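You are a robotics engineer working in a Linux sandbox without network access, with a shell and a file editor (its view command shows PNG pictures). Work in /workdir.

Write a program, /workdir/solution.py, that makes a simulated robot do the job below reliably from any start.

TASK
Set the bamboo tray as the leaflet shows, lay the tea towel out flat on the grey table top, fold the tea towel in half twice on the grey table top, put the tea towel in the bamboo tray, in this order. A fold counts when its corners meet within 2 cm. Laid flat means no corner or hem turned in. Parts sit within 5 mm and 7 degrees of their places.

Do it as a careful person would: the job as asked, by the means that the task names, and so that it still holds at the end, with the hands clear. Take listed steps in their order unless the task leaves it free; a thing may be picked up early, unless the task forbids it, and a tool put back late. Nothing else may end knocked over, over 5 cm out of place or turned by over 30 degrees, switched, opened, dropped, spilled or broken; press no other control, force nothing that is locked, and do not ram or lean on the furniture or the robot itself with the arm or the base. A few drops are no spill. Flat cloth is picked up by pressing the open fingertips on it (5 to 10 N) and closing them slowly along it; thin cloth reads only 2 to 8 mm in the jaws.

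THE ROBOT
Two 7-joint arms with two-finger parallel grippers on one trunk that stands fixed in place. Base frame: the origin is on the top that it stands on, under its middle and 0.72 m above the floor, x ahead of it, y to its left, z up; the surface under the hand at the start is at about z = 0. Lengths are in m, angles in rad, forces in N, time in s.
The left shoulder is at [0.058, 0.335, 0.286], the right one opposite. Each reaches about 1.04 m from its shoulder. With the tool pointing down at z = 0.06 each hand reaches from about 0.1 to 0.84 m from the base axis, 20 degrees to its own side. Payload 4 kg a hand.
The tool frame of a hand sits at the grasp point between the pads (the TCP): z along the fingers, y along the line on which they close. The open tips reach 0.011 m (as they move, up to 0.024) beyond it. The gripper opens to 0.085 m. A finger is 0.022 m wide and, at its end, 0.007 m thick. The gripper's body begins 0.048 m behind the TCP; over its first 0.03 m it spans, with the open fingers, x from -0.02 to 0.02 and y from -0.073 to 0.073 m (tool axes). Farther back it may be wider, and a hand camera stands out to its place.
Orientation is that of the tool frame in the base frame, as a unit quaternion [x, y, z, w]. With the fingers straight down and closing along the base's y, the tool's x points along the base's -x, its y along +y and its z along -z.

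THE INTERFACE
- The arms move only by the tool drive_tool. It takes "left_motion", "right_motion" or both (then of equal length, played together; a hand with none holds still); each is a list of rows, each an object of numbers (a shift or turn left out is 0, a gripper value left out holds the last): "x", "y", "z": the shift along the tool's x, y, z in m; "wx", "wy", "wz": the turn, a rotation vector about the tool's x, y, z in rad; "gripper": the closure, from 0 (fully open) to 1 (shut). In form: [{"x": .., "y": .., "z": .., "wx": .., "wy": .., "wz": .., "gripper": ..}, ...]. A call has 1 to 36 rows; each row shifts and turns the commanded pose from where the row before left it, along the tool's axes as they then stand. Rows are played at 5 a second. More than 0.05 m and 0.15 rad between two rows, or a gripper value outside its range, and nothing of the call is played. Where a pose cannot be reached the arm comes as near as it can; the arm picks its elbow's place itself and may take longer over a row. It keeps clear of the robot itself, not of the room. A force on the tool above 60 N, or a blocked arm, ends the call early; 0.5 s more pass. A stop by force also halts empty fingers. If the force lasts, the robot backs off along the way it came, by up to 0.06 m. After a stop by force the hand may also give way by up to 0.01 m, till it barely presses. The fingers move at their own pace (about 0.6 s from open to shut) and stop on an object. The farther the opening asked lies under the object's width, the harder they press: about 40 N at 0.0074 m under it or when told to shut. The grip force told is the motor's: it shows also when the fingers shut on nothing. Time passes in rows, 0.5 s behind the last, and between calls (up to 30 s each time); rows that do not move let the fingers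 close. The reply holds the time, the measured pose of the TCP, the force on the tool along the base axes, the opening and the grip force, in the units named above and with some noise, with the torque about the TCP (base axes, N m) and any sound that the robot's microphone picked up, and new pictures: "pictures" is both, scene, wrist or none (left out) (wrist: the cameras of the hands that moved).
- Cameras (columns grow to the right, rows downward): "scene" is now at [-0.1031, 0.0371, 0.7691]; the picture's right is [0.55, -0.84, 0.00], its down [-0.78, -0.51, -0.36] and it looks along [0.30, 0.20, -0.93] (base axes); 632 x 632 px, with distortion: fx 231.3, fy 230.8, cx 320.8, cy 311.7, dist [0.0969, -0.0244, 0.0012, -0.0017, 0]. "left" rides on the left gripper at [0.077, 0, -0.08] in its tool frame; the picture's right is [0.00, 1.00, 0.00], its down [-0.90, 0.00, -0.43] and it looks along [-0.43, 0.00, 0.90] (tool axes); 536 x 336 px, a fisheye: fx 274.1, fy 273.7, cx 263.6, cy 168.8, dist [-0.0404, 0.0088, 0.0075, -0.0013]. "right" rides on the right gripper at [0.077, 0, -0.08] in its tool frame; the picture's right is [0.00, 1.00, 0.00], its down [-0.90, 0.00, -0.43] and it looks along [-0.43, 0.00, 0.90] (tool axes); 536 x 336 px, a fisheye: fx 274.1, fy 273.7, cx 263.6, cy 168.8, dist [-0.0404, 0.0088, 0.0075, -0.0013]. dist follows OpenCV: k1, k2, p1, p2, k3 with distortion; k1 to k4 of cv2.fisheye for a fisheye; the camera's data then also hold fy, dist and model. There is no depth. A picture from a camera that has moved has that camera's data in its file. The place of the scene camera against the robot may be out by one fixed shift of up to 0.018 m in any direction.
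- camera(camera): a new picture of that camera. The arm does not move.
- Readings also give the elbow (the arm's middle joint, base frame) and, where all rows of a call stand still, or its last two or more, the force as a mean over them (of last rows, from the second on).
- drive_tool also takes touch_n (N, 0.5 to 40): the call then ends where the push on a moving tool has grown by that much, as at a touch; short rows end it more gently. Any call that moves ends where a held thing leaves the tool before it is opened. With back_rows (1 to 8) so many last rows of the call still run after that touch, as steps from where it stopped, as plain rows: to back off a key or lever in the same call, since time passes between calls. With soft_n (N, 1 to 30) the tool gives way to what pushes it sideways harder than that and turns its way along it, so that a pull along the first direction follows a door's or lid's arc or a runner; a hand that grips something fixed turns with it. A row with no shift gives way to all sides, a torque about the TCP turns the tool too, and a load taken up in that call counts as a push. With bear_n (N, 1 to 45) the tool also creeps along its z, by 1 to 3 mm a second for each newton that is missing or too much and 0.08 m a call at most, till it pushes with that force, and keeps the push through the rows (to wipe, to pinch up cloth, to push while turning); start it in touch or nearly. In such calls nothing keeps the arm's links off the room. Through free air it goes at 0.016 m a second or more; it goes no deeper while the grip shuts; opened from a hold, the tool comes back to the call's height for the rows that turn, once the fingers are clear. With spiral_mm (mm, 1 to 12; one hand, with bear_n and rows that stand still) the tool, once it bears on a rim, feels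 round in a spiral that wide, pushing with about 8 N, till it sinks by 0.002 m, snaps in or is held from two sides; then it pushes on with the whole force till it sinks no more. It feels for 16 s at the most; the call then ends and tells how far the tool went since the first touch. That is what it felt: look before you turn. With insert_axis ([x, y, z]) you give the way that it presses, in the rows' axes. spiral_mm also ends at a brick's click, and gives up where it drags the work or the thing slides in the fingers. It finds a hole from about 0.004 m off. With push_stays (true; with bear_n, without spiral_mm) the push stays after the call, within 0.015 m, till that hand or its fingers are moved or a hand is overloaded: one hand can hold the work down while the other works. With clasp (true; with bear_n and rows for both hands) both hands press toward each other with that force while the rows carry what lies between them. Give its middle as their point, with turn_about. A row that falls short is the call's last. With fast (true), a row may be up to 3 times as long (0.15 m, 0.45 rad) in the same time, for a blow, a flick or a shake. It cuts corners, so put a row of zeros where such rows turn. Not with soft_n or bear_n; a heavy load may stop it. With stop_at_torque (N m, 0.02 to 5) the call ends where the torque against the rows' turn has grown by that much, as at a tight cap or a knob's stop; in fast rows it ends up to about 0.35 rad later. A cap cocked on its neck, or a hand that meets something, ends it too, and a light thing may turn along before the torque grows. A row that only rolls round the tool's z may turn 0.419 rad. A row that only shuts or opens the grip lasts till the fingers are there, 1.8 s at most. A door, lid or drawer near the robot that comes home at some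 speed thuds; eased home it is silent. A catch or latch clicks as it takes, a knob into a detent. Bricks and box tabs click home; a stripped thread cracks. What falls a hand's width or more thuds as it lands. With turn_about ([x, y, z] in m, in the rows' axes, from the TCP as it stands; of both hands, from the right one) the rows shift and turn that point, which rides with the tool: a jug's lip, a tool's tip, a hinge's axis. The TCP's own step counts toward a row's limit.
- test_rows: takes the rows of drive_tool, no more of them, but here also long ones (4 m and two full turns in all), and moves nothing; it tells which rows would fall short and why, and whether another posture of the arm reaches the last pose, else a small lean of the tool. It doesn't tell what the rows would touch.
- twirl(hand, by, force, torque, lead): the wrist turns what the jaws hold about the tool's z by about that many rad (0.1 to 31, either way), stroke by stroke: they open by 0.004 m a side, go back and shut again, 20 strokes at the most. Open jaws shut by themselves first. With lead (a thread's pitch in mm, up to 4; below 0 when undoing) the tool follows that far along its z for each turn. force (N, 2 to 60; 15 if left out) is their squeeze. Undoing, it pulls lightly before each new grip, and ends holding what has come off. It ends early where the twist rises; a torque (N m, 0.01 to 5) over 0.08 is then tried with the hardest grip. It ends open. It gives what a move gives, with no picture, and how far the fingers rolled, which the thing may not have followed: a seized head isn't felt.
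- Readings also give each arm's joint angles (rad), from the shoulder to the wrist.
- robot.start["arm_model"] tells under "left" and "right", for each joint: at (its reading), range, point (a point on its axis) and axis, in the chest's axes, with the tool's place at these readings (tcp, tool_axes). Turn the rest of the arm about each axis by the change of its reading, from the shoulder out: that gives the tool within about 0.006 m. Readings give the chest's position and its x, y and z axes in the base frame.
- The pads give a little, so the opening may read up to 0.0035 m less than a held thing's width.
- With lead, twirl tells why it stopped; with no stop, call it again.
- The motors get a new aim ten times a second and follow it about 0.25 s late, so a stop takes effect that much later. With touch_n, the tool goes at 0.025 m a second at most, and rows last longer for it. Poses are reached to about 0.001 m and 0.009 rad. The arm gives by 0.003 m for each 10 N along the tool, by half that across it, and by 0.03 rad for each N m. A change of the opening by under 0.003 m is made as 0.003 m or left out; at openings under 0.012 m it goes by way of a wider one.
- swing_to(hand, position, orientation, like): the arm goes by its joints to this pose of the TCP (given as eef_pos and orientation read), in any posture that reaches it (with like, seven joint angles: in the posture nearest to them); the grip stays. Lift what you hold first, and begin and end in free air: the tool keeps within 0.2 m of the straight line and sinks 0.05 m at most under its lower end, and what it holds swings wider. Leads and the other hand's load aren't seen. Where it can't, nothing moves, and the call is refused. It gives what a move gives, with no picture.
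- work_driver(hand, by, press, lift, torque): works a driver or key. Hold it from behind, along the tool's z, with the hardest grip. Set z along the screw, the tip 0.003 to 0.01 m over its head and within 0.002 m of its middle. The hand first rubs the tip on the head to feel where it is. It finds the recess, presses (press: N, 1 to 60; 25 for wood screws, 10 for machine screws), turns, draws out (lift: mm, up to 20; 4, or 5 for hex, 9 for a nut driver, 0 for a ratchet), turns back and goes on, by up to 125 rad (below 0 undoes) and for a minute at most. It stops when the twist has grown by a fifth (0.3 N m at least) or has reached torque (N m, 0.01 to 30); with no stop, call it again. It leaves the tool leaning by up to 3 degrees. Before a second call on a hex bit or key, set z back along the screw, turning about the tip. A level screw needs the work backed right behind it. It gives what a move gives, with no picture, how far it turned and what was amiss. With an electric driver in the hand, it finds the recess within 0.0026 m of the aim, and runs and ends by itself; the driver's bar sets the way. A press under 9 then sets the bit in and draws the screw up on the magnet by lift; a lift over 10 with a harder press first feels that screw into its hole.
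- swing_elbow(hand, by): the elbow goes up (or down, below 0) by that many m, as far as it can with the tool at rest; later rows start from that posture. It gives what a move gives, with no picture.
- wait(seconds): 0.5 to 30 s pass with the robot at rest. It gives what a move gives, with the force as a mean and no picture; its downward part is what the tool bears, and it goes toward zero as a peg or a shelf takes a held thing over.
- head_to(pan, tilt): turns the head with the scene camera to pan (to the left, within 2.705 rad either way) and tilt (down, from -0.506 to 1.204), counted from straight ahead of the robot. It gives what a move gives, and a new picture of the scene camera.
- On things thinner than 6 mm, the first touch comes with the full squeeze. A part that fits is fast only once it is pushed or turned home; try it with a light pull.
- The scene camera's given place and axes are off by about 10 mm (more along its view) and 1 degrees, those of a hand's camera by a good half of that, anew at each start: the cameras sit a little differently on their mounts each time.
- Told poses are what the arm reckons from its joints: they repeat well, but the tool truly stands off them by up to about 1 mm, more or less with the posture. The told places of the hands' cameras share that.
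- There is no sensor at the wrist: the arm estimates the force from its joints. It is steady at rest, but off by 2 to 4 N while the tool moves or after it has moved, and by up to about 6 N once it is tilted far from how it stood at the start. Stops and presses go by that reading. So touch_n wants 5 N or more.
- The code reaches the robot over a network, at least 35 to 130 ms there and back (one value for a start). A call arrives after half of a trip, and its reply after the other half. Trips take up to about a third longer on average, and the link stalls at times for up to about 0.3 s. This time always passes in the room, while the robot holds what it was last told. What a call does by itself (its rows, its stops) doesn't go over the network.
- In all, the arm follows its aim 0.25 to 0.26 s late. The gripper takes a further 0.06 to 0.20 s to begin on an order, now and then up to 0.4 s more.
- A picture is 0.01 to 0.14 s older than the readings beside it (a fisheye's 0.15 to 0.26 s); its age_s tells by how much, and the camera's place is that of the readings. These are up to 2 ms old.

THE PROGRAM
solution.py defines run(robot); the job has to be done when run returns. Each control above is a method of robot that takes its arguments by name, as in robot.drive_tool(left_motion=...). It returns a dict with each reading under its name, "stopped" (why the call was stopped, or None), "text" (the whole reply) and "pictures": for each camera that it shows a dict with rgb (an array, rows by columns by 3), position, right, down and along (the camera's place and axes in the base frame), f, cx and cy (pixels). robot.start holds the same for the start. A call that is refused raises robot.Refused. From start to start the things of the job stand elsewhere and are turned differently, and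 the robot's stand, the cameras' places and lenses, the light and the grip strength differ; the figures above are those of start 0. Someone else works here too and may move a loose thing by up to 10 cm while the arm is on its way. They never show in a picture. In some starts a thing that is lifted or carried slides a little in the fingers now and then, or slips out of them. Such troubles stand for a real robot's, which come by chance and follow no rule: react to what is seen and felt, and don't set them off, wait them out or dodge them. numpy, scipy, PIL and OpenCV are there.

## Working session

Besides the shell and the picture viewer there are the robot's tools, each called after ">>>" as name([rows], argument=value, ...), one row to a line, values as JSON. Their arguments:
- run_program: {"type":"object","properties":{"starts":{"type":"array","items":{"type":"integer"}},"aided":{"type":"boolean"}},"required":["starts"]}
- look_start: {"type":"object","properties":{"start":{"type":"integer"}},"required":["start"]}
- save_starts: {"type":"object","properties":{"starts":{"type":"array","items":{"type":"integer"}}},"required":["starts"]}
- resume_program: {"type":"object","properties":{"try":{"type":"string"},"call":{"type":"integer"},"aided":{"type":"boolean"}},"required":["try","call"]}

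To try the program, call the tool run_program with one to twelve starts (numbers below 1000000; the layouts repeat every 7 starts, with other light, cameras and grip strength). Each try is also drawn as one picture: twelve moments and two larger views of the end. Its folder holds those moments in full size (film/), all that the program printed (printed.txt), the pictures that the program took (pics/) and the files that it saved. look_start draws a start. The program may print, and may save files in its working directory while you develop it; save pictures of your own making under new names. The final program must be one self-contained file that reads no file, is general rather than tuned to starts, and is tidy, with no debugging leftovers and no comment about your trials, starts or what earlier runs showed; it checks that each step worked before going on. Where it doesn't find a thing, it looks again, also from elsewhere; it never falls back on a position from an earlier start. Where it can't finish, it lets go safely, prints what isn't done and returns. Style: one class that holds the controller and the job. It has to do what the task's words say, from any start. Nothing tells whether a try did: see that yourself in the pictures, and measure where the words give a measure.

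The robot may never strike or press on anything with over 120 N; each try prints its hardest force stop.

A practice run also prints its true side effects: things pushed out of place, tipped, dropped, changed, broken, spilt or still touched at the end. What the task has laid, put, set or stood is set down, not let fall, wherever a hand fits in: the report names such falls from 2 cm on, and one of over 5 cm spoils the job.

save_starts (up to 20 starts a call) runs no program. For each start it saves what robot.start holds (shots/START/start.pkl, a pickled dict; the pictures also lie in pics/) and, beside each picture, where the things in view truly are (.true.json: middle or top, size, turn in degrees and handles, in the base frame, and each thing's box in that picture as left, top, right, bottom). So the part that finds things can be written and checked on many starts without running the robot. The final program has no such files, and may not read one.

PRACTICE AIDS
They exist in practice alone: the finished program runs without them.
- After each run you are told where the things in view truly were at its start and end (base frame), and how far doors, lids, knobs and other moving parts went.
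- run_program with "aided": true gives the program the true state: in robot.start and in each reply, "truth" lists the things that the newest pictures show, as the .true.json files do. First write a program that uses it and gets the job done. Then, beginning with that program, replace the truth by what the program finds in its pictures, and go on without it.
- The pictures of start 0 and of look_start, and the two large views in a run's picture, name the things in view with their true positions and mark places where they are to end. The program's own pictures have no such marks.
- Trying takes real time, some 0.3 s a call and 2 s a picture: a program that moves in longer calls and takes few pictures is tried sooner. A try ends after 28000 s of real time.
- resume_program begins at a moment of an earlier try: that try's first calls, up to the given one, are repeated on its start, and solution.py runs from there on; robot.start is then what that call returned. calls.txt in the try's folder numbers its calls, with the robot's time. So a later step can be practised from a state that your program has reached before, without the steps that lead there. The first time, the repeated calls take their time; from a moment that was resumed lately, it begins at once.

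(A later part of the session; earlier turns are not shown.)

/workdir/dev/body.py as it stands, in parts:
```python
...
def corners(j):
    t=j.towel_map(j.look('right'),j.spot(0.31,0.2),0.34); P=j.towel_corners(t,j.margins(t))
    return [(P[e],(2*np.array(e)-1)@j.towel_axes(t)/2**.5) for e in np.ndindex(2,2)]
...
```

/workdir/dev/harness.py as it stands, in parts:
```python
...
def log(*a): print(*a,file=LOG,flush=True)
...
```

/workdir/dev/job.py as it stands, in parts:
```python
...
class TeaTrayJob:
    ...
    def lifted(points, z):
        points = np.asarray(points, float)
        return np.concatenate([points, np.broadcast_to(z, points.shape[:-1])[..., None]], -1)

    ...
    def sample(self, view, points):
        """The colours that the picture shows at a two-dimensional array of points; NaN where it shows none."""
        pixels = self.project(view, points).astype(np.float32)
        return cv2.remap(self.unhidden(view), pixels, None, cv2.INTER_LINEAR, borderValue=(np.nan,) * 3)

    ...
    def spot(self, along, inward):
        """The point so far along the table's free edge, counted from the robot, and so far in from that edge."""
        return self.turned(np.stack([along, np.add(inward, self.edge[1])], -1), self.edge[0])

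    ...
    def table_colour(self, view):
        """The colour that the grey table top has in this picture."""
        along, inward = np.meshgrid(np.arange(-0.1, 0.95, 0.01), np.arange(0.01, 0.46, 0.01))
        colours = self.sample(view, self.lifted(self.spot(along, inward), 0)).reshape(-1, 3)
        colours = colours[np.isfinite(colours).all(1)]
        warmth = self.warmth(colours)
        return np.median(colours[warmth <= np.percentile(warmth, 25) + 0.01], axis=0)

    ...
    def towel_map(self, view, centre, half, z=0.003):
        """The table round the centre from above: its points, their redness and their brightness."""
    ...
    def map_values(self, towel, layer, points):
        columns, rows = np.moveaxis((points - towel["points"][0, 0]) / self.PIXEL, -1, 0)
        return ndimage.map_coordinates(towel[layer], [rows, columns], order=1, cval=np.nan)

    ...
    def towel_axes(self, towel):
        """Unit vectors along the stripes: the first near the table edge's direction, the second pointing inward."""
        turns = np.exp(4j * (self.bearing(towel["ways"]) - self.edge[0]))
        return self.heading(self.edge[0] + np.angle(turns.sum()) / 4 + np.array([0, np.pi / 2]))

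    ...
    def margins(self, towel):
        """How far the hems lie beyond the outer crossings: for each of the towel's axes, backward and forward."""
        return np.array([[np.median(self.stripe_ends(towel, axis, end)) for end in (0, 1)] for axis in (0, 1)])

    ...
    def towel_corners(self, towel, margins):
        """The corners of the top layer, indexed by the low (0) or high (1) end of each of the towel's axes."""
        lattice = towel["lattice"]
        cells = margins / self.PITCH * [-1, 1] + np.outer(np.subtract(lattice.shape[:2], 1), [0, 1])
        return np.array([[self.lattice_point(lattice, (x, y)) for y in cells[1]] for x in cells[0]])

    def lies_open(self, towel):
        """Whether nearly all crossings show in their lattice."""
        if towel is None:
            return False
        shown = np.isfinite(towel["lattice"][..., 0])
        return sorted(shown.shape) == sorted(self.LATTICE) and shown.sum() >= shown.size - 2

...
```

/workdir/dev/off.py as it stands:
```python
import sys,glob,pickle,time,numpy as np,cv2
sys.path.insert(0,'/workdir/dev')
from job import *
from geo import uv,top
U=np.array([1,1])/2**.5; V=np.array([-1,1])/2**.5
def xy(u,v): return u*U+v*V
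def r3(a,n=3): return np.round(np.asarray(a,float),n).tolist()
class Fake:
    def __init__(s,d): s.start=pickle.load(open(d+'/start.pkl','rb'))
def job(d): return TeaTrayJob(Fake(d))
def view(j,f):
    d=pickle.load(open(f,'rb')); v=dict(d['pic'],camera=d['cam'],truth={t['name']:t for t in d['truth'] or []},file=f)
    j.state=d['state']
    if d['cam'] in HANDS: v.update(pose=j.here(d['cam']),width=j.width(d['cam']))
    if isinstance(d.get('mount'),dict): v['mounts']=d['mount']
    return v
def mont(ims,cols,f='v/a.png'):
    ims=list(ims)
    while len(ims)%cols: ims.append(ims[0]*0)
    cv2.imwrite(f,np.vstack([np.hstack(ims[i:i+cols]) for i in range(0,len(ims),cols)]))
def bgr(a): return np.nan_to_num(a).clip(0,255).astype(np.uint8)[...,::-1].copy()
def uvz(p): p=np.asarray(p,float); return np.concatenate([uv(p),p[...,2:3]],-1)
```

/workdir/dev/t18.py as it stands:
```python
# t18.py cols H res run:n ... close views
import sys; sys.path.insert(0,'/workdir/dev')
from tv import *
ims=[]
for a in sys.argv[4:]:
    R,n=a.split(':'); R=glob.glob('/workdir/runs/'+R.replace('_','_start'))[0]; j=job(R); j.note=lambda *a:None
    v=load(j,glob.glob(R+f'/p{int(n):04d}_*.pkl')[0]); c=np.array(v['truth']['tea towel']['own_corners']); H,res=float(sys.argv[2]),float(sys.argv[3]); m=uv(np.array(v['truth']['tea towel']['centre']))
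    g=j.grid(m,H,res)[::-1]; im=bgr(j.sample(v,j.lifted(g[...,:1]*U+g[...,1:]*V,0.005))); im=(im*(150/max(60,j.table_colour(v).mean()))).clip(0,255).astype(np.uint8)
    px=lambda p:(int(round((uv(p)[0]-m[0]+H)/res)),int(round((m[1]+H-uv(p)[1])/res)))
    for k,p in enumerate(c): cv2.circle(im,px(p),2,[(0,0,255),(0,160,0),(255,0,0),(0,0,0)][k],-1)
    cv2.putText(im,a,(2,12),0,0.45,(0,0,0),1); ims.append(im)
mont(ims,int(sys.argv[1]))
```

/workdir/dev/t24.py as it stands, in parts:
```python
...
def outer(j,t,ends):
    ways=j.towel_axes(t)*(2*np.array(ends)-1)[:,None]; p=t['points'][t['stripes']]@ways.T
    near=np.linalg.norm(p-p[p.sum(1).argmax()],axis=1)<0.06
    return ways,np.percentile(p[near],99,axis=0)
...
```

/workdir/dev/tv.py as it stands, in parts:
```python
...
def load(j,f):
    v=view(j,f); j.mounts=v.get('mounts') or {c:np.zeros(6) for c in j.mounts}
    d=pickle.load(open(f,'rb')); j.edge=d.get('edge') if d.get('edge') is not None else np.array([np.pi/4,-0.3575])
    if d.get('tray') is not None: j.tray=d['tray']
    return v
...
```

```bash
cd /workdir; cat dev/harness.py dev/full.py dev/final.py dev/x.sh dev/t33.py; ls; ls tries | tail -15
```

```text
import pickle, time
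U=np.array([1,1])/2**.5; V=np.array([-1,1])/2**.5
def uv(p): p=np.asarray(p,float); return np.stack([p[...,:2]@U,p[...,:2]@V],-1)
def uvz(p): p=np.asarray(p,float); return np.concatenate([uv(p),p[...,2:3]],-1)
def xy(u,v): return u*U+v*V
def Y(a): return np.radians(a+45)
def P(u,v,z,yaw,lean=0,toward=0): return TeaTrayJob.pose(xy(u,v),z,Y(yaw),np.radians(lean)*TeaTrayJob.heading(Y(toward)))
def r3(a,n=3): return np.round(np.asarray(a,float),n).tolist()
LOG=open('log.txt','w')
def log(*a): print(*a,file=LOG,flush=True)
class Spy:
    """logs calls and saves pictures with their truth"""
    def __init__(s,robot):
        s._r=robot; s.Refused=robot.Refused; s.n=0; s.truth={t['name']:t for t in robot.start.get('truth',[])}; s.last=robot.start
        s.start=dict(robot.start); s.start.setdefault('arm_model',ARM); s.job=None; s.t0=time.time()
        pickle.dump(s.start,open('start.pkl','wb'))
    def __getattr__(s,name):
        f=getattr(s._r,name)
        def g(**k):
            s.n+=1
            try: r=f(**k)
            except s.Refused as e: log(s.n,name,'REFUSED',e); raise
            if r.get('pictures'):
                s.truth={t['name']:t for t in r.get('truth',[])}
                for c,pic in r['pictures'].items():
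                    pickle.dump(dict(pic=pic,cam=c,truth=r.get('truth'),state={k:v for k,v in s.last.items() if k not in('pictures','truth','arm_model','text')},mount={k:v.copy() for k,v in s.job.mounts.items()},edge=s.job.edge,tray=s.job.tray),open(f'p{s.n:04d}_{c}.pkl','wb'))
                t=s.truth.get('tea towel')
                log(s.n,name,k.get('camera'),*(['towel',r3(uvz(t['own_corners'])),t['lies_open'],t['top_z']] if t and s.towel else []))
            if 'left_eef_pos' in r and name!='test_rows':
                s.last=r
                hs=[h for h in HANDS if h+'_motion' in k or k.get('hand')==h]
                if name!='camera':
                  log(s.n,name,'t%.0f/%.0f'%(r['time_s'],time.time()-s.t0),{a:b for a,b in k.items() if 'motion' not in a and a not in('position','orientation','like','hand')} or '',
                    *[f"{h[0]}{r3(uvz(r[h+'_eef_pos']),4)} w{r[h+'_width']} F{r[h+'_wrist_force']} q{r3(r[h+'_joint angles'],1)}" for h in hs],(r['stopped'] or '')[:150],
                    *[l[:140] for l in r['text'].split('\n') if ('sound' in l or 'short' in l or 'heard' in l or 'spiral' in l)])
            return r
        return g
    towel=False
ARM={'left': {'at': [-0.3831, 0.41539, 0.44942, 1.47061, -0.18186, 1.29748, -2.29197], 'range': [[-3.05433, 3.05433], [-2.19911, 2.19911], [-3.05433, 3.05433], [0.03491, 2.53073], [-3.05433, 3.05433], [-2.04204, 2.04204], [-3.05433, 3.05433]], 'point': [[0.06, 0.33, -0.1283], [0.058, 0.335, 0.0], [0.1343, 0.3726, 0.1925], [0.2176, 0.4, 0.3839], [0.3547, 0.5462, 0.3265], [0.4223, 0.6226, 0.2979], [0.4222, 0.6226, 0.1304]], 'axis': [[0.0, 0.0, -1.0], [-0.3738, 0.9275, 0.0], [0.3743, 0.1508, 0.915], [-0.7054, 0.6868, 0.1753], [0.6364, 0.7226, -0.2701], [-0.7502, 0.6612, 0.0013], [-0.0011, 0.0007, -1.0]],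 'slides': [False, False, False, False, False, False, False], 'tcp': [0.4221, 0.6227, -0.0116], 'tool_axes': [[-1.0, 0.0012, 0.0011], [0.0012, 1.0, 0.0007], [-0.0011, 0.0007, -1.0]]}, 'right': {'at': [0.89989, 0.48293, 0.01361, 1.36886, -0.00628, 1.2877, 2.25531], 'range': [[-3.05433, 3.05433], [-2.19911, 2.19911], [-3.05433, 3.05433], [0.03491, 2.53073], [-3.05433, 3.05433], [-2.04204, 2.04204], [-3.05433, 3.05433]], 'point': [[0.06, -0.33, -0.1283], [0.0642, -0.3333, 0.0], [0.1299, -0.2608, 0.1864], [0.1857, -0.1803, 0.3726], [0.3075, -0.0211, 0.3148], [0.3717, 0.0578, 0.2855], [0.3718, 0.0582, 0.118]], 'axis': [[0.0, 0.0, 1.0], [-0.7832, 0.6217, 0.0], [-0.2887, -0.3637, -0.8857], [-0.7757, 0.6311, -0.0063], [-0.6078, -0.7442, 0.2772], [-0.7746, 0.6325, -0.0003], [-0.0017, -0.0016, 1.0]], 'slides': [False, False, False, False, False, False, False], 'tcp': [0.3721, 0.0584, -0.024], 'tool_axes': [[-1.0, 0.0002, -0.0017], [0.0002, 1.0, 0.0016], [0.0017, 0.0016, -1.0]]}}
def tw(r,cam='scene'):
    r.towel=True; r.camera(camera=cam); t=r.truth.get('tea towel')
    return None if t is None else np.array(t['own_corners'])
def look(j,h):
    j.robot.towel=True; j.state=j.robot.wait(seconds=0.5); j.robot.camera(camera=h)
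def pinch(j,ps,op=0.04,force=7):
    j.follow({h:[np.r_[p[:2],0.07,p[3:]],np.r_[p[:2],0.034,p[3:]]] for h,p in ps.items()},opening=op)
    for h,p in ps.items():
        j.move(h,np.r_[p[:2],0.01,p[3:]],step=0.004,touch_n=5)
        j.drive({h:[dict(gripper=float(g)) for g in np.linspace(j.closure(op),1,6)[1:]]+[{}]},bear_n=force)
def cp(j,h,c,i,k,m,along=0.02,inw=0.015,flip=False):
    """pinch pose at corner i, hem toward k, other hem toward m"""
    a=c[k,:2]-c[i,:2]; a/=np.linalg.norm(a); b=np.array([-a[1],a[0]]); b*=np.sign(b@(c[m,:2]-c[i,:2]))
    yaw=j.bearing(a if a@U>0 else -a)
    return j.reachable(h,j.pose(c[i,:2]+along*a+inw*b,0.025,yaw))
def hp(j,h,corner,a,body,along=0.02,inw=0.013,pref=0):
    """pinch pose: corner, hem direction a, a point on the body side"""
    a=a[:2]/np.linalg.norm(a[:2]); b=np.array([-a[1],a[0]]); b*=np.sign(b@(body[:2]-corner[:2]))
    yaw=j.bearing(a)+(np.pi if h=='left' else 0)*0+pref
    return j.reachable(h,j.pose(corner[:2]+along*a+inw*b,0.025,yaw))
def lay(j,drop,vend,uc=0.305,travel=None):
    L,R=HANDS; r=j.robot; a,b=j.here(L),j.here(R); d=a[:2]-b[:2]; span=np.linalg.norm(d); rot=j.wrap(Y(0)-j.bearing(d))
    yl,yr=a[3]+rot,b[3]+rot; v0=vend-(travel or drop+0.06)
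    def at(v,z,span): return {L:j.reachable(L,j.pose(xy(uc+span/2,v),z,yl)),R:j.reachable(R,j.pose(xy(uc-span/2,v),z,yr))}
    def go(ps,**k): return j.follow({h:[p[h] for p in ps] for h in HANDS},**k)
    go([{L:j.raised(a,0.08),R:j.raised(b,0.08)},at(v0,drop+0.04,span-0.01)])
    go([at(v0,drop+0.04,span+0.1)],step=0.002,touch_n=5)
    span=np.linalg.norm(j.here(L)[:2]-j.here(R)[:2])-0.006; log('span',span); tw(r)
    go([at(v0+0.03,drop+0.01,span),at(v0+0.3*(vend-v0),0.85*drop,span),at(v0+0.7*(vend-v0),0.4*drop,span),at(vend,0.034,span)],step=0.03)
    tw(r); j.set_opening([L,R],0.04)
    j.follow({L:[j.raised(j.here(L),0.06),P(0.55,-0.08,0.25,0)],R:[j.raised(j.here(R),0.06),P(0.3,-0.13,0.3,0)]},opening=0.085)
    look(j,R); return tw(r)
def pinch2(j,ps,op=0.024,force=8):
    j.follow({h:[np.r_[p[:2],0.07,p[3:]],np.r_[p[:2],0.036,p[3:]]] for h,p in ps.items()},opening=op)
    j.follow({h:[np.r_[p[:2],0.029,p[3:]]] for h,p in ps.items()},step=0.004,touch_n=5)
    j.drive({h:[{},{},{}]+[dict(gripper=float(g)) for g in np.linspace(j.closure(op),1,5)[1:]]+[{}] for h in ps},bear_n=force)
    if min(j.width(h) for h in ps)<0.0006: raise SystemExit('missed')
def tc(j,h):
    look(j,h); return np.array(j.robot.truth['tea towel']['own_corners'])
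def fold(j,ends,H,lean,zend=0.034):
    S={h:j.here(h) for h in ends}; ways={}
    for h,e in ends.items():
        s=S[h]; d=e-s[:2]; n=d/np.linalg.norm(d)
        ways[h]=[j.reachable(h,j.pose(s[:2]+d*t,zend+H*z,s[3],-n*np.radians(lean)*k)) for t,z,k in [(0.1,0.25,0),(0.3,0.8,0),(0.5,1,0.3),(0.75,0.75,0.7),(0.93,0.3,1),(1,0,1)]]
    j.follow(ways,step=0.02); tw(j.robot)
    j.set_opening(list(ends),0.025,2)
    j.follow({h:[j.here(h)+np.r_[-0.045*j.tool_axes(j.here(h))[:,2],0,0,0]] for h in ends},step=0.02)
def lay3(j,drop,end,way,travel):
    """lays along table yaw `way`, the hands' middle ending at end (u,v)"""
    L,R=HANDS; r=j.robot; a,b=j.here(L),j.here(R); d=a[:2]-b[:2]; span=np.linalg.norm(d)
    n=j.heading(Y(way)); t=j.heading(Y(90 if way==0 else 0)); rot=j.wrap(j.bearing(t)-j.bearing(d)); yl,yr=a[3]+rot,b[3]+rot; e=xy(*end)
    def at(k,z,span): c=e-n*travel*(1-k); return {L:j.reachable(L,j.pose(c+t*span/2,z,yl)),R:j.reachable(R,j.pose(c-t*span/2,z,yr))}
    def go(ps,**k): return j.follow({h:[p[h] for p in ps] for h in HANDS},**k)
    go([{L:j.raised(a,0.08),R:j.raised(b,0.08)},at(0.4,drop+0.04,span-0.01),at(0,drop+0.04,span-0.01)])
    go([at(0,drop+0.04,span+0.1)],step=0.002,touch_n=5)
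    span=np.linalg.norm(j.here(L)[:2]-j.here(R)[:2])-0.006; log('span',span); tw(r)
    go([at(0.1,drop+0.01,span),at(0.3,0.85*drop,span),at(0.5,0.63*drop,span),at(0.7,0.4*drop,span),at(1,0.034,span)],step=0.03)
    j.set_opening([L,R],0.04)
    j.follow({h:[j.raised(j.here(h),0.08)] for h in HANDS})
    return tw(r)
def restore(j,state):
    j.mounts={k:np.array(v) for k,v in state['mount'].items()}; j.edge=np.array(state['edge']); j.tray=np.array(state['tray']); j.placed=list(j.PARTS); j.robot.towel=True; j.board=np.r_[j.spot(-0.01,0.125),j.edge[0]]
def rep(j,tag):
    t=j.robot.truth.get('tea towel')
    if not t: log('NOTE REP',tag,'unseen'); return
    c=uvz(t['own_corners']); d=lambda a,b:np.linalg.norm(c[a]-c[b])
    s=' '.join(f"{a}{b}:{(c[b]-c[a])[0]*1e3:.0f}/{(c[b]-c[a])[1]*1e3:.0f}|{d(a,b)*1e3:.0f}" for a in range(4) for b in range(a+1,4) if d(a,b)<0.12)
    log('NOTE REP',tag,j.robot.n,s,'z',np.round(c[:,2]*1e3).astype(int).tolist(),t['lies_open'],t['top_z'])
def stage(j,tag,ends):
    out=[]
    for h in HANDS:
        v=j.look(h); t=j.towel_map(v,j.here(h)[:2],0.16,0.006); d=uv(t['dots']); e=ends[h]
        d=d[(np.abs(np.abs(d[:,1]-e[1])-0.06)<0.025)]; out.append(h[0]+str(np.sort(np.round((d[:,0]-e[0])*1e3).astype(int)).tolist()))
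    c=uvz(j.robot.truth['tea towel']['own_corners']); k={h:np.argsort(np.abs(c[:,1]-ends[h][1]))[:2] for h in HANDS}
    log('NOTE',tag,j.robot.n,*out,*[h[0]+str(np.round((c[np.sort(k[h])]-np.r_[ends[h],0])*1e3).astype(int).tolist()) for h in HANDS])
def dogs(j,t):
    c=np.array(j.robot.truth['tea towel']['own_corners']); I=j.towel_corners(t,j.margins(t)).reshape(4,2); ax=j.towel_axes(t); out={}
    for i,s in zip(I,np.array([[-1,-1],[-1,1],[1,-1],[1,1]])):
        k=np.linalg.norm(c[:,:2]-i,axis=1).argmin(); d=s@ax/2**.5
        out[int(k)]=dict(c=i,d=d,tip=(i-c[k,:2])@d,side=(i-c[k,:2])@j.turned(d,np.pi/2),z=c[k,2],g=any(np.linalg.norm(h-i)<0.09 for h in getattr(j,"held",[])))
    return out
def dtxt(D): return ' '.join(f"{k}{'*' if D[k]['g'] else ':'}{D[k]['tip']*1e3:.0f}/{D[k]['side']*1e3:.0f}/z{D[k]['z']*1e3:.0f}" for k in sorted(D))
rng=np.random.default_rng(int(time.time()*1e6)%2**31)
END=[1e9]
def mark(j,tag):
    r=j.robot; r.towel=True
    if 'tea towel' not in r.truth: log('NOTE X',tag,r.n); return
    if tag in('SEEN','IRONED'):
        t=sys._getframe(2).f_locals['towel']
        if t is None or not j.lies_open(t): log('NOTE X shut',r.n,r.truth['tea towel']['lies_open'])
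        else: h,c=j.turned_in(t); log('NOTE X',dict(SEEN='open',IRONED='iron')[tag],r.n,dtxt(dogs(j,t)),'seen %.0f/%.0f'%(h*1e3,c.max()*1e3),'R'*int(j.lies_ready(t)))
        if j.state['time_s']>END[0] and not j.lies_ready(t): raise RuntimeError('time')
        return
    if tag.startswith('SUB'):
        if tag[-1]!='1': return
        r.camera(camera='scene')
    rep(j,tag)
import sys
def run(robot):
    r=Spy(robot); j=r.job=TeaTrayJob(r); END[0]=900; j.do_job(); log('NOTE X done',j.state['time_s'])
import re,glob
s=''.join(open(f).read() for f in sorted(glob.glob('/workdir/src/*.py')))
s=re.sub(r"\n    def note\(self.*?\n\n    def mark\(self, tag\):\n        mark\(self, tag\)\n","",s,flags=re.S)
s=''.join(l for l in s.splitlines(True) if not re.match(r"\s*(self\.(note|mark)\(|self\.robot\.towel)",l))
assert 'note(' not in s and 'mark(' not in s
open('/workdir/solution.py','w').write(s)
#!/bin/bash
cd /workdir; for d in runs/$1*_start${2:-}*; do echo "== ${d: -8}"; grep -E "NOTE (X|REP|grips|span|draw|felt|straddle)|REFUSED" $d/log.txt | grep -v "REP FLAT" | sed -E 's/NOTE (X |REP )?//; s/grips .* \[.*\] ([-0-9]+)[.0-9]* 0\.([0-9]{2}).*/g\1:\2/; s/span 0\.([0-9]{2}).*/s\1/; s/draw.*/draw/; s/straddle (.)[a-z]* 0\.0(..).*/\1\2/; s/shut [0-9]+ 0?//' | tr '\n' ' ' | tr -d ',' | sed -E 's/ (open|iron|FOLD|IRON|STOW|SUB held|TURNED)/\n  \1/g'; echo; done
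import sys,re; sys.path.insert(0,'/workdir/dev')
from tv import *
for a in sys.argv[1:]:
    R,n=a.split(':'); R=glob.glob('/workdir/runs/'+R.replace('_','_start'))[0]; j=job(R); j.note=lambda *a:None
    v=load(j,glob.glob(R+f'/p{int(n):04d}_*.pkl')[0]); t=j.towel_map(v,j.spot(0.31,0.2),0.34); P=j.towel_corners(t,j.margins(t))
    line=P[0,0]+np.outer(np.arange(-0.01,0.016,0.002),np.array([1,1])@j.towel_axes(t))
    c=np.log((j.sample(v,j.lifted(line,0.003)[None])[0]+10)/(j.table_colour(v)+10))
    print(a,j.table_colour(v)); print(np.round(c.T*100).astype(int))
__pycache__
dev
mk.sh
mkr.sh
pics
runs
shots
solution.py
src
start0
vls: cannot access 'tries': No such file or directory
```

```bash
cd /workdir; cat dev/tv.py; cat dev/sub.py; nproc; grep -h "NOTE X iron" runs/07[3-7]*/log.txt | wc -l; grep -h "NOTE X open" runs/07[3-7]*/log.txt | wc -l; ls runs | cut -c1-3 | uniq -c | tail -12
```

```text
import sys,os; sys.path.insert(0,'/workdir/dev')
from off import *
def draw(j,v,H=0.23,m=None,res=0.001,extra=None):
    t=v['truth'].get('tea towel'); c=None if t is None else np.array(t['own_corners'])
    if m is None: m=uv(c).mean(0)
    g=j.grid(np.array(m),H,res)[::-1]
    im=bgr(j.sample(v,j.lifted(g[...,:1]*U+g[...,1:]*V,0.003)))
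    im=(im*(170/max(60,j.table_colour(v).mean()))).clip(0,255).astype(np.uint8)
    px=lambda p:(int(round((uv(p)[0]-m[0]+H)/res)),int(round((m[1]+H-uv(p)[1])/res)))
    tm=j.towel_map(v,xy(*m),H+0.06)
    if tm is not None:
        for o in j.outlines(tm['area']):
            pts=tm['points'][o[:,0,1],o[:,0,0]]; cv2.polylines(im,[np.array([px(p) for p in pts])],True,(0,200,200),1)
        for d,w,l,h in zip(tm['dots'],tm['ways'],tm['lengths'],tm['hems']>=0):
            cv2.circle(im,px(d),5 if h.sum()>1 else 1,(255,0,0) if h.sum()>1 else (0,0,0),-1)
            for k in range(4):
                if h[k]: cv2.line(im,px(d),px(d+w[k]*l[k]),(255,0,0),2)
    if c is not None:
        for k,p in enumerate(c): cv2.circle(im,px(p),2,(0,160,0),-1); cv2.putText(im,str(k),px(p),0,0.5,(0,160,0),2)
    if extra: extra(im,px,tm)
    return im,tm
def load(j,f):
    v=view(j,f); j.mounts=v.get('mounts') or {c:np.zeros(6) for c in j.mounts}
    d=pickle.load(open(f,'rb')); j.edge=d.get('edge') if d.get('edge') is not None else np.array([np.pi/4,-0.3575])
    if d.get('tray') is not None: j.tray=d['tray']
    return v
if __name__=='__main__':
    j=job('runs/032_start4'); ims=[]
    for f in sys.argv[2:]:
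        t0=time.time(); im,tm=draw(j,load(j,f),H=0.21,res=0.0011); ims.append(im); print(f,None if tm is None else (len(tm['dots']),tm['hems'].sum()),round(time.time()-t0,2))
    mont(ims,int(sys.argv[1]))
import re
def sub(path,name,new):
    s=open(path).read(); m=re.search(r'    def '+name+r'\(.*?(?=\n    def |\n    @|\Z)',s,re.S); assert m,name
    open(path,'w').write(s[:m.start()]+new.strip('\n')+('\n' if new else '')+s[m.end()+(0 if new else 1):])
def rep(path,*pairs):
    s=open(path).read()
    for a,b in zip(pairs[::2],pairs[1::2]):
        assert a in s,a
        s=s.replace(a,b)
    open(path,'w').write(s)
2
23
27
     12 066
      1 067
      1 068
      1 069
     12 070
      1 071
      1 072
      1 073
      1 074
      1 075
      1 076
     12 077
```

```bash
cd /workdir; cat > dev/t34.py <<'E'
import sys,re; sys.path.insert(0,'/workdir/dev')
from tv import *
rows=[]
for R in sorted(glob.glob('runs/06[56]*')+glob.glob('runs/070*')+glob.glob('runs/077*')):
    L=open(R+'/log.txt').read()
    ns=[int(m.group(2)) for m in re.finditer(r'NOTE X (iron|open) (\d+)',L)]
    if not ns: continue
    j=job(R); j.note=lambda *a:None
    for n in ns:
        f=glob.glob(R+f'/p{n:04d}_right.pkl')
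        if not f: continue
        v=load(j,f[0]); t=j.towel_map(v,j.spot(0.31,0.2),0.34)
        if not j.lies_open(t) or 'tea towel' not in v['truth']: continue
        P=j.towel_corners(t,j.margins(t)); c=np.array(v['truth']['tea towel']['own_corners']); ax=j.towel_axes(t)
        steps=np.arange(-0.006,0.03,0.001)
        col=np.log((j.sample(v,j.lifted(t['points'],0.003))+10)/(j.table_colour(v)+10))
        for k in range(3): t[k]=col[...,k]
        for e in np.ndindex(2,2):
            d=(1-2*np.array(e))@ax; line=P[e]+np.outer(steps,d); k=np.linalg.norm(c[:,:2]-P[e],axis=1).argmin()
            rows.append((R[5:8]+'_'+R[14:],n,e,(c[k,:2]-P[e])@d/2**.5,c[k,2],np.array([j.map_values(t,l,line) for l in (0,1,2,'red')])))
pickle.dump(rows,open('dev/corners.pkl','wb')); print(len(rows))
E
time python3 dev/t34.py 2>&1 | tail -3
```

```text
448
real	0m33.853s
user	0m29.912s
sys	0m4.072s
```

```bash
cd /workdir; cat > dev/t35.py <<'E'
import pickle,numpy as np
rows=pickle.load(open('dev/corners.pkl','rb')); steps=np.arange(-0.006,0.03,0.001)
def read(p,ch,th,lag=4):
    d=np.abs(p[ch][:,lag:]-p[ch][:,:-lag]).max(0)
    bare=(d<th)&(p[3][lag:]<0.15)&(steps[lag:]<steps[-1]); return steps[lag+bare.argmin()]
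tip=np.array([r[3] for r in rows]); print('true>10',(tip>0.010).sum(),'true<5',(tip<0.005).sum())
for ch,th in (([2],.06),([2],.05),([0],.06),([0,2],.06),([0,2],.05),([0,1,2],.07),([0,1,2],.06),([0,1,2],.05),([0,1,2],.04)):
    x=np.array([read(r[5],ch,th) for r in rows])
    print(ch,th,'false alarms',((x>0.0059)&(tip<0.005)).sum(),((x>0.0099)&(tip<0.005)).sum(),'misses',((x<0.0059)&(tip>0.010)).sum(),((x<0.0059)&(tip>0.015)).sum(),[(r[0],r[1],r[2],round(r[3]*1e3)) for r,a in zip(rows,x) if a<0.0059 and r[3]>0.015][:8])
E
python3 dev/t35.py
```

```text
true>10 34 true<5 352
[2] 0.06 false alarms 35 8 misses 4 3 [('070_135', 320, (1, 0), 38), ('077_155', 417, (0, 0), 28), ('077_155', 433, (0, 0), 25)]
[2] 0.05 false alarms 26 5 misses 5 3 [('070_135', 320, (1, 0), 38), ('077_155', 417, (0, 0), 28), ('077_155', 433, (0, 0), 25)]
[0] 0.06 false alarms 16 11 misses 8 4 [('066_124', 299, (0, 1), 19), ('070_135', 320, (1, 0), 38), ('077_155', 417, (0, 0), 28), ('077_155', 433, (0, 0), 25)]
[0, 2] 0.06 false alarms 13 3 misses 8 4 [('066_124', 299, (0, 1), 19), ('070_135', 320, (1, 0), 38), ('077_155', 417, (0, 0), 28), ('077_155', 433, (0, 0), 25)]
[0, 2] 0.05 false alarms 5 2 misses 11 5 [('066_124', 299, (0, 1), 19), ('070_135', 320, (1, 0), 38), ('070_135', 371, (1, 0), 53), ('077_155', 417, (0, 0), 28), ('077_155', 433, (0, 0), 25)]
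[0, 1, 2] 0.07 false alarms 14 4 misses 7 4 [('066_124', 299, (0, 1), 19), ('070_135', 320, (1, 0), 38), ('077_155', 417, (0, 0), 28), ('077_155', 433, (0, 0), 25)]
[0, 1, 2] 0.06 false alarms 13 3 misses 8 4 [('066_124', 299, (0, 1), 19), ('070_135', 320, (1, 0), 38), ('077_155', 417, (0, 0), 28), ('077_155', 433, (0, 0), 25)]
[0, 1, 2] 0.05 false alarms 5 2 misses 11 5 [('066_124', 299, (0, 1), 19), ('070_135', 320, (1, 0), 38), ('070_135', 371, (1, 0), 53), ('077_155', 417, (0, 0), 28), ('077_155', 433, (0, 0), 25)]
[0, 1, 2] 0.04 false alarms 3 2 misses 14 7 [('066_124', 283, (0, 1), 29), ('066_124', 299, (0, 1), 19), ('070_135', 304, (1, 0), 33), ('070_135', 320, (1, 0), 38), ('070_135', 371, (1, 0), 53), ('077_155', 417, (0, 0), 28), ('077_155', 433, (0, 0), 25)]
```

```bash
cd /workdir; python3 dev/t18.py 3 0.22 0.0008 077_155:417 077_155:433 070_135:320; cat > dev/t36.py <<'E'
import pickle,numpy as np
np.set_printoptions(linewidth=250)
for r in pickle.load(open('dev/corners.pkl','rb')):
    if (r[0],r[1],r[2]) in [('077_155',417,(0,0)),('077_155',433,(0,0)),('070_135',320,(1,0)),('066_124',299,(0,1))]:
        print(r[:5]); print(np.round(r[5]*100).astype(int))
E
python3 dev/t36.py
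```

```text
('066_124', 299, (0, 1), np.float64(0.019185460639025768), np.float64(0.023))
[[ -7  -7  -7  -7  -8  -8  -9  -9  -8  -7  -3   0   3   5   5   4   3   3   4   6   8  10  12  14  16  16  15  14  13  13  12  12  12  12  12  12]
 [ -7  -8  -8  -7  -7  -8  -8  -9  -9  -7  -5  -2  -1   0  -3  -6 -10 -13 -14 -14 -13 -11 -10  -9  -7  -8 -10 -11 -11 -10 -10  -9  -9  -8  -8  -7]
 [ -8  -8  -8  -8  -8  -8  -9 -10 -10  -9  -7  -6  -5  -5  -8 -11 -15 -18 -20 -20 -19 -17 -15 -14 -12 -13 -15 -16 -15 -15 -15 -14 -14 -13 -13 -12]
 [ -1  -1  -1  -1  -1  -1  -1  -2  -2  -2  -2  -2  -2  -1   1   3   5   8  10  12  13  14  15  16  18  19  20  20  19  17  15  14  13  12  12  11]]
('070_135', 320, (1, 0), np.float64(0.03813504396409406), np.float64(0.001))
[[-51 -52 -50 -49 -49 -49 -51 -51 -52 -53 -50 -41 -25  -8   3   8   8   8   9  10  15  22  31  34  34  32  28  26  25  25  25  24  24  23  23  23]
 [-50 -50 -49 -48 -49 -50 -50 -50 -51 -52 -49 -40 -25 -10   0   5   6   6   6   6   8  13  21  24  23  21  17  13   9   7   6   4   3   2   1   2]
 [-46 -46 -45 -44 -44 -45 -48 -49 -50 -49 -46 -39 -24  -8   2   6   7   7   6   6   8  12  18  21  20  16  12   8   4   2   1   0  -1  -3  -3  -3]
 [ -1  -1  -1   0   0   0   0  -1  -1  -1  -1  -1   0   1   2   2   2   3   3   4   6   6   7   6   6   6   6   7   8  10  11  13  14  14  14  13]]
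('077_155', 417, (0, 0), np.float64(0.027708197657986055), np.float64(0.001))
[[-9223372036854775808 -9223372036854775808 -9223372036854775808 -9223372036854775808 -9223372036854775808 -9223372036854775808 -9223372036854775808 -9223372036854775808 -9223372036854775808                    3                    3
                     2                    1                    0                   -1                   -2                   -2                    0                    4                   10                   16                   23
                    28                   33                   36                   36                   35                   34                   33                   33                   33                   32                   32
                    32                   32                   31]
 [-9223372036854775808 -9223372036854775808 -9223372036854775808 -9223372036854775808 -9223372036854775808 -9223372036854775808 -9223372036854775808 -9223372036854775808 -9223372036854775808                    3                    2
                     1                    1                   -1                   -2                   -5                   -6                   -7                   -6                   -3                    1                    7
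                    12                   16                   19                   20                   19                   17                   16                   16                   15                   15                   14
                    14                   13                   12]
 [-9223372036854775808 -9223372036854775808 -9223372036854775808 -9223372036854775808 -9223372036854775808 -9223372036854775808 -9223372036854775808 -9223372036854775808 -9223372036854775808                    4                    3
                     2                    1                   -1                   -3                   -6                   -8                   -8                   -8                   -5                   -1                    4
                    10                   14                   16                   17                   16                   14                   12                   11                   10                   10                    9
                     8                    8                    7]
 [-9223372036854775808 -9223372036854775808 -9223372036854775808 -9223372036854775808 -9223372036854775808 -9223372036854775808 -9223372036854775808 -9223372036854775808 -9223372036854775808 -9223372036854775808 -9223372036854775808
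  -9223372036854775808 -9223372036854775808                    1                    1                    2                    3                    5                    7                    9                   11                   12
                    14                   14                   14                   14                   13                   12                   12                   11                   10                    9                    9
                    10                   10                   11]]
('077_155', 433, (0, 0), np.float64(0.025467112090258728), np.float64(0.001))
[[-9223372036854775808 -9223372036854775808 -9223372036854775808 -9223372036854775808 -9223372036854775808 -9223372036854775808 -9223372036854775808 -9223372036854775808 -9223372036854775808 -9223372036854775808 -9223372036854775808
  -9223372036854775808 -9223372036854775808                   -5                   -6                   -8                   -8                   -6                   -1                    5                   13                   21
                    28                   33                   37                   39                   39                   37                   35                   34                   33                   33                   32
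                    33                   33                   33]
 [-9223372036854775808 -9223372036854775808 -9223372036854775808 -9223372036854775808 -9223372036854775808 -9223372036854775808 -9223372036854775808 -9223372036854775808 -9223372036854775808 -9223372036854775808 -9223372036854775808
  -9223372036854775808 -9223372036854775808                   -4                   -7                  -10                  -13                  -14                  -12                   -8                   -1                    6
                    13                   19                   22                   25                   25                   23                   21                   19                   17                   16                   15
                    15                   14                   14]
 [-9223372036854775808 -9223372036854775808 -9223372036854775808 -9223372036854775808 -9223372036854775808 -9223372036854775808 -9223372036854775808 -9223372036854775808 -9223372036854775808 -9223372036854775808 -9223372036854775808
  -9223372036854775808 -9223372036854775808                   -5                   -7                  -10                  -14                  -15                  -15                  -12                   -4                    3
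                    10                   15                   19                   22                   23                   21                   18                   15                   14                   12                   11
                    10                    9                    9]
 [-9223372036854775808 -9223372036854775808 -9223372036854775808 -9223372036854775808 -9223372036854775808 -9223372036854775808 -9223372036854775808 -9223372036854775808 -9223372036854775808 -9223372036854775808 -9223372036854775808
  -9223372036854775808 -9223372036854775808 -9223372036854775808 -9223372036854775808 -9223372036854775808 -9223372036854775808                    6                    7                    8                    9                   10
                    10                   10                   11                   11                   11                   11                   11                   10                   10                   10                   11
                    11                   11                   11]]/workdir/dev/t36.py:5: RuntimeWarning: invalid value encountered in cast
  print(r[:5]); print(np.round(r[5]*100).astype(int))
```

View /workdir/v/a.png

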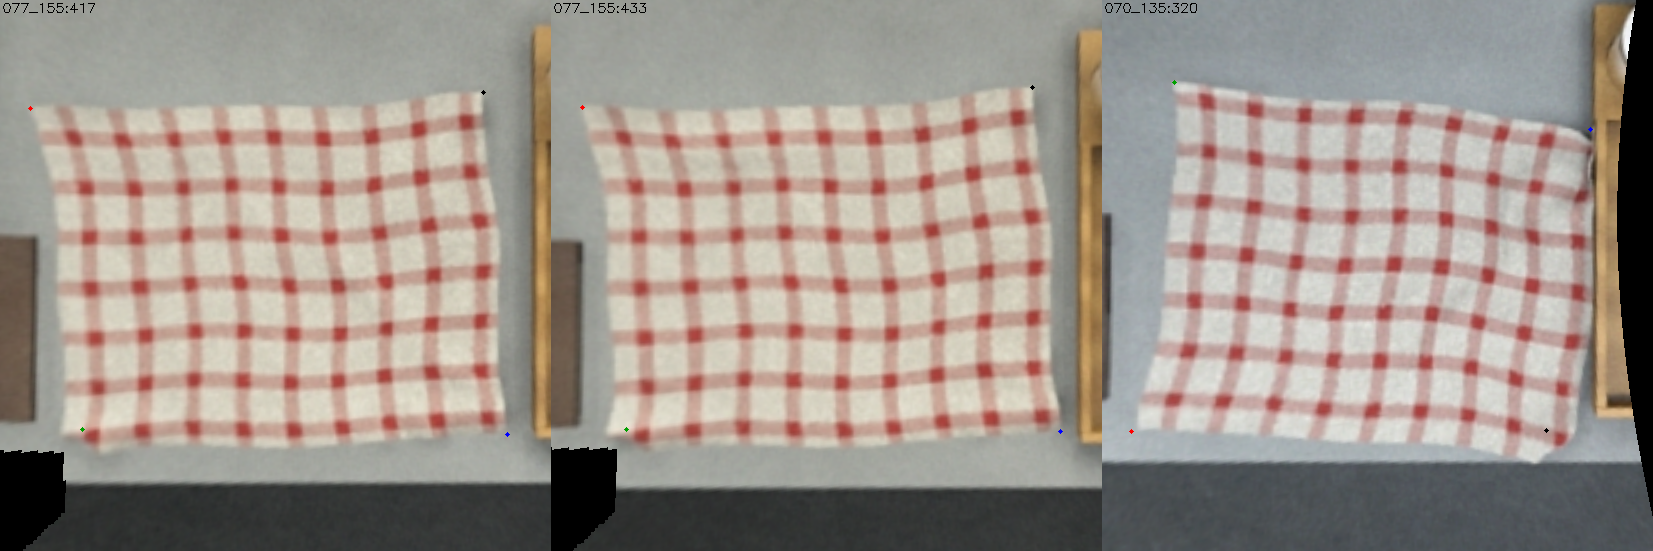

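```bash
cd /workdir; cat >> dev/t35.py <<'E'
print()
for r in rows:
    a,b=read(r[5],[2],.06),read(r[5],[0,2],.06)
    if r[3]>0.008 and b<0.0059: print('miss',r[:3],round(r[3]*1e3),'z',r[4],round(a*1e3),round(b*1e3),np.isnan(r[5]).any())
for r in rows:
    a,b=read(r[5],[2],.06),read(r[5],[0,2],.06)
    if r[3]<0.005 and b>0.0059: print('false',r[:3],round(r[3]*1e3),'z',r[4],round(a*1e3),round(b*1e3),np.isnan(r[5]).any())
print('with nan',[(r[:3],round(r[3]*1e3)) for r in rows if np.isnan(r[5]).any()])
E
python3 dev/t35.py | tail -32
```

```text
miss ('066_122', 250, (1, 0)) 10 z 0.014 6 5 False
miss ('066_123', 283, (0, 1)) 9 z 0.016 4 4 False
miss ('066_124', 299, (0, 1)) 19 z 0.023 10 5 False
miss ('066_125', 283, (0, 1)) 13 z 0.019 7 4 False
miss ('066_128', 422, (1, 1)) 9 z 0.02 6 5 False
miss ('070_135', 320, (1, 0)) 38 z 0.001 5 5 False
miss ('070_137', 362, (0, 0)) 10 z 0.008 10 5 False
miss ('070_138', 252, (0, 1)) 10 z 0.016 4 4 False
miss ('070_138', 252, (1, 1)) 9 z 0.023 7 3 False
miss ('070_139', 252, (1, 1)) 11 z 0.026 8 4 False
miss ('070_142', 252, (1, 1)) 8 z 0.018 6 4 False
miss ('070_145', 252, (0, 1)) 9 z 0.015 2 2 False
miss ('070_145', 252, (1, 1)) 8 z 0.018 5 5 False
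miss ('077_146', 270, (1, 0)) 10 z 0.015 7 5 False
miss ('077_149', 282, (0, 1)) 9 z 0.011 3 2 False
miss ('077_154', 326, (1, 1)) 8 z 0.02 3 3 False
miss ('077_155', 417, (0, 0)) 28 z 0.001 -2 -2 True
miss ('077_155', 433, (0, 0)) 25 z 0.001 -2 -2 True
false ('066_122', 250, (1, 1)) 5 z 0.014 6 6 False
false ('066_123', 266, (0, 0)) 1 z 0.001 8 8 False
false ('066_125', 266, (0, 0)) 2 z 0.001 11 7 False
false ('066_132', 329, (0, 1)) 4 z 0.001 7 6 False
false ('066_133', 249, (1, 1)) 1 z 0.006 12 10 False
false ('077_147', 348, (0, 0)) 0 z 0.001 20 20 False
false ('077_148', 332, (0, 1)) 4 z 0.013 8 8 False
false ('077_148', 362, (0, 1)) 0 z 0.012 6 6 False
false ('077_152', 253, (0, 1)) 5 z 0.013 7 7 False
false ('077_155', 252, (0, 1)) 4 z 0.012 7 7 False
false ('077_155', 252, (1, 1)) 4 z 0.013 6 6 False
false ('077_155', 264, (0, 1)) 3 z 0.01 8 8 False
false ('077_156', 252, (1, 1)) 1 z 0.003 12 11 False
with nan [(('070_134', 422, (0, 0)), 2), (('070_135', 320, (1, 1)), 8), (('070_138', 264, (0, 1)), 6), (('070_139', 264, (0, 1)), 5), (('070_141', 271, (1, 0)), 0), (('077_147', 307, (0, 1)), 5), (('077_147', 319, (0, 1)), -4), (('077_147', 366, (0, 1)), 1), (('077_147', 378, (0, 1)), -2), (('077_155', 417, (0, 0)), 28), (('077_155', 433, (0, 0)), 25)]
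```

```bash
cd /workdir; cat > dev/t37.py <<'E'
exec(open('dev/t35.py').read().split('tip=')[0])
for ch,th in (([2],.06),([0,2],.06),([0,2],.05)):
    print(ch,th)
    print(' near, bad ',[(round(r[3]*1e3),round(r[4]*1e3),round(read(r[5],ch,th)*1e3)) for r in rows if r[2][1]==0 and (0.005<r[3]<0.02 or r[4]>0.007)])
    print(' near, good',np.unique([round(read(r[5],ch,th)*1e3) for r in rows if r[2][1]==0 and r[3]<=0.005 and r[4]<=0.007],return_counts=True))
E
python3 dev/t37.py
```

```text
[2] 0.06
 near, bad  [(10, 14, 6), (3, 11, 1), (6, 1, 8), (10, 1, 8), (6, 1, 6), (2, 10, 3), (8, 1, 4), (7, 1, 3), (5, 1, 6), (5, 2, 6), (16, 6, 12), (10, 8, 10), (6, 5, 3), (6, 5, 5), (10, 15, 7), (3, 14, 4), (4, 14, -1), (4, 14, 0), (5, 14, 2), (7, 1, 8), (6, 1, 11), (4, 28, -2), (6, 7, 7), (14, 23, 7), (4, 9, 2), (5, 16, 9), (7, 12, 4), (7, 12, 3), (3, 9, 2), (2, 10, 2), (2, 9, 2), (3, 9, 2), (3, 9, 2), (4, 9, 2), (2, 16, -2)]
 near, good (array([-2, -1,  0,  1,  2,  3,  4,  5,  6,  7,  8,  9, 11, 18, 19, 20]), array([34, 14, 24, 25, 24, 21, 15,  7,  1,  7,  4,  1,  1,  1,  1,  1]))
[0, 2] 0.06
 near, bad  [(10, 14, 5), (3, 11, 1), (6, 1, 6), (10, 1, 8), (6, 1, 6), (2, 10, 3), (8, 1, 4), (7, 1, 3), (5, 1, 5), (5, 2, 5), (16, 6, 12), (10, 8, 5), (6, 5, 3), (6, 5, 5), (10, 15, 5), (3, 14, -1), (4, 14, -1), (4, 14, -1), (5, 14, 0), (7, 1, 7), (6, 1, 6), (4, 28, -2), (6, 7, 3), (14, 23, 7), (4, 9, 0), (5, 16, 5), (7, 12, 2), (7, 12, 2), (3, 9, 2), (2, 10, 2), (2, 9, 1), (3, 9, 2), (3, 9, 2), (4, 9, 2), (2, 16, -2)]
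 near, good (array([-2, -1,  0,  1,  2,  3,  4,  5,  7,  8, 20]), array([35, 23, 34, 18, 23, 30, 11,  4,  1,  1,  1]))
[0, 2] 0.05
 near, bad  [(10, 14, 5), (3, 11, -2), (6, 1, 6), (10, 1, 3), (6, 1, 5), (2, 10, 2), (8, 1, 4), (7, 1, 2), (5, 1, 5), (5, 2, 4), (16, 6, 12), (10, 8, 5), (6, 5, 3), (6, 5, 5), (10, 15, 5), (3, 14, -1), (4, 14, -1), (4, 14, -2), (5, 14, -1), (7, 1, 6), (6, 1, 6), (4, 28, -2), (6, 7, 2), (14, 23, 2), (4, 9, 0), (5, 16, 5), (7, 12, 2), (7, 12, 2), (3, 9, 2), (2, 10, 2), (2, 9, 1), (3, 9, 2), (3, 9, 2), (4, 9, 2), (2, 16, -2)]
 near, good (array([-2, -1,  0,  1,  2,  3,  4,  5,  6]), array([49, 23, 27, 21, 19, 28,  9,  4,  1]))
```

```bash
cd /workdir; cat > dev/t38.py <<'E'
exec(open('dev/t35.py').read().split('tip=')[0])
D={(r[0],r[1],r[2]):r for r in rows}
import re,glob
for R in sorted(glob.glob('runs/066*')+glob.glob('runs/070*')+glob.glob('runs/077*')):
    k=R[5:8]+'_'+R[14:]; L=open(R+'/log.txt').read(); ev=re.findall(r'NOTE (?:X|REP) (iron|open|FOLD1|FOLD2|STOWED) (\d+)(.*)',L); out=[]
    for i,(t,n,rest) in enumerate(ev):
        if t=='iron' and ev[i-1][0]=='open':
            for e in ((0,0),(1,0)):
                a,b=D.get((k,int(ev[i-1][1]),e)),D.get((k,int(n),e))
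                if a and b and (read(a[5],[2],.06)>0.005 or b[4]>0.006): out.append('%s%s %d/z%d>%d/z%d'%('I' if read(a[5],[2],.06)>0.005 else '-',e[0],a[3]*1e3,a[4]*1e3,b[3]*1e3,b[4]*1e3))
        if t[0] in 'FS': out.append(t[-2:]+':'+str(max([int(x) for x in re.findall(r'\|(\d+)',rest)]+[0])))
    print(k,*out)
E
python3 dev/t38.py
```

```text
066_122 I1 9/z14>3/z11 D1:26 D2:26 ED:22
066_123 I1 6/z1>3/z1 D1:11 D2:10 ED:12
066_124 I1 9/z1>6/z1 D1:25 D2:29 ED:31
066_125 D1:15 D2:9 ED:9
066_126 I1 5/z1>-1/z1 D1:10 D2:5 ED:6
066_127 D1:12 D2:13 ED:15
066_128 D1:9 D2:16 ED:42
066_129 D1:11 D2:15 ED:11
066_130
066_131 D1:12 D2:18 ED:21
066_132 D1:12 D2:12 ED:13
066_133 D1:11 D2:13 ED:9
070_134 I0 2/z1>1/z1
070_135 I1 33/z1>38/z1 I1 44/z1>43/z1
070_136
070_137 I0 15/z6>10/z8 I1 2/z1>2/z1 D1:36
070_138 D1:23
070_139 D1:14 D2:15 ED:19
070_140 D1:10 D2:11 ED:13
070_141 D1:10 D2:11 ED:14
070_142 D1:11 D2:10 ED:14
070_143 D1:11 D2:9 ED:10
070_144 D1:11 D2:14 ED:12
070_145 D1:69 D2:76 ED:79
077_146 -0 3/z14>4/z14 -0 3/z14>4/z14 D1:17
077_147 I0 2/z6>-1/z4 D1:8 D2:18 ED:15
077_148 I1 7/z1>5/z1 I0 0/z1>1/z1 I0 0/z1>0/z1 D1:11 D2:11 ED:12
077_149 D1:10 D2:9 ED:12
077_150 I0 6/z7>4/z9 I1 14/z23>5/z16 -0 6/z12>7/z12 D1:7 D2:21 ED:27
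077_151 -0 2/z6>3/z7 -1 2/z9>2/z10 -0 2/z6>3/z7 -1 2/z9>3/z9 D1:24 D2:33
077_152 D1:11 D2:13 ED:18
077_153 -1 2/z9>3/z9 D1:13 D2:11 ED:9
077_154 D1:9 D2:10 ED:13
077_155 D1:22 I1 0/z1>1/z1
077_156 D1:10 D2:8 ED:14
077_157 D1:10 D2:12 ED:14
```

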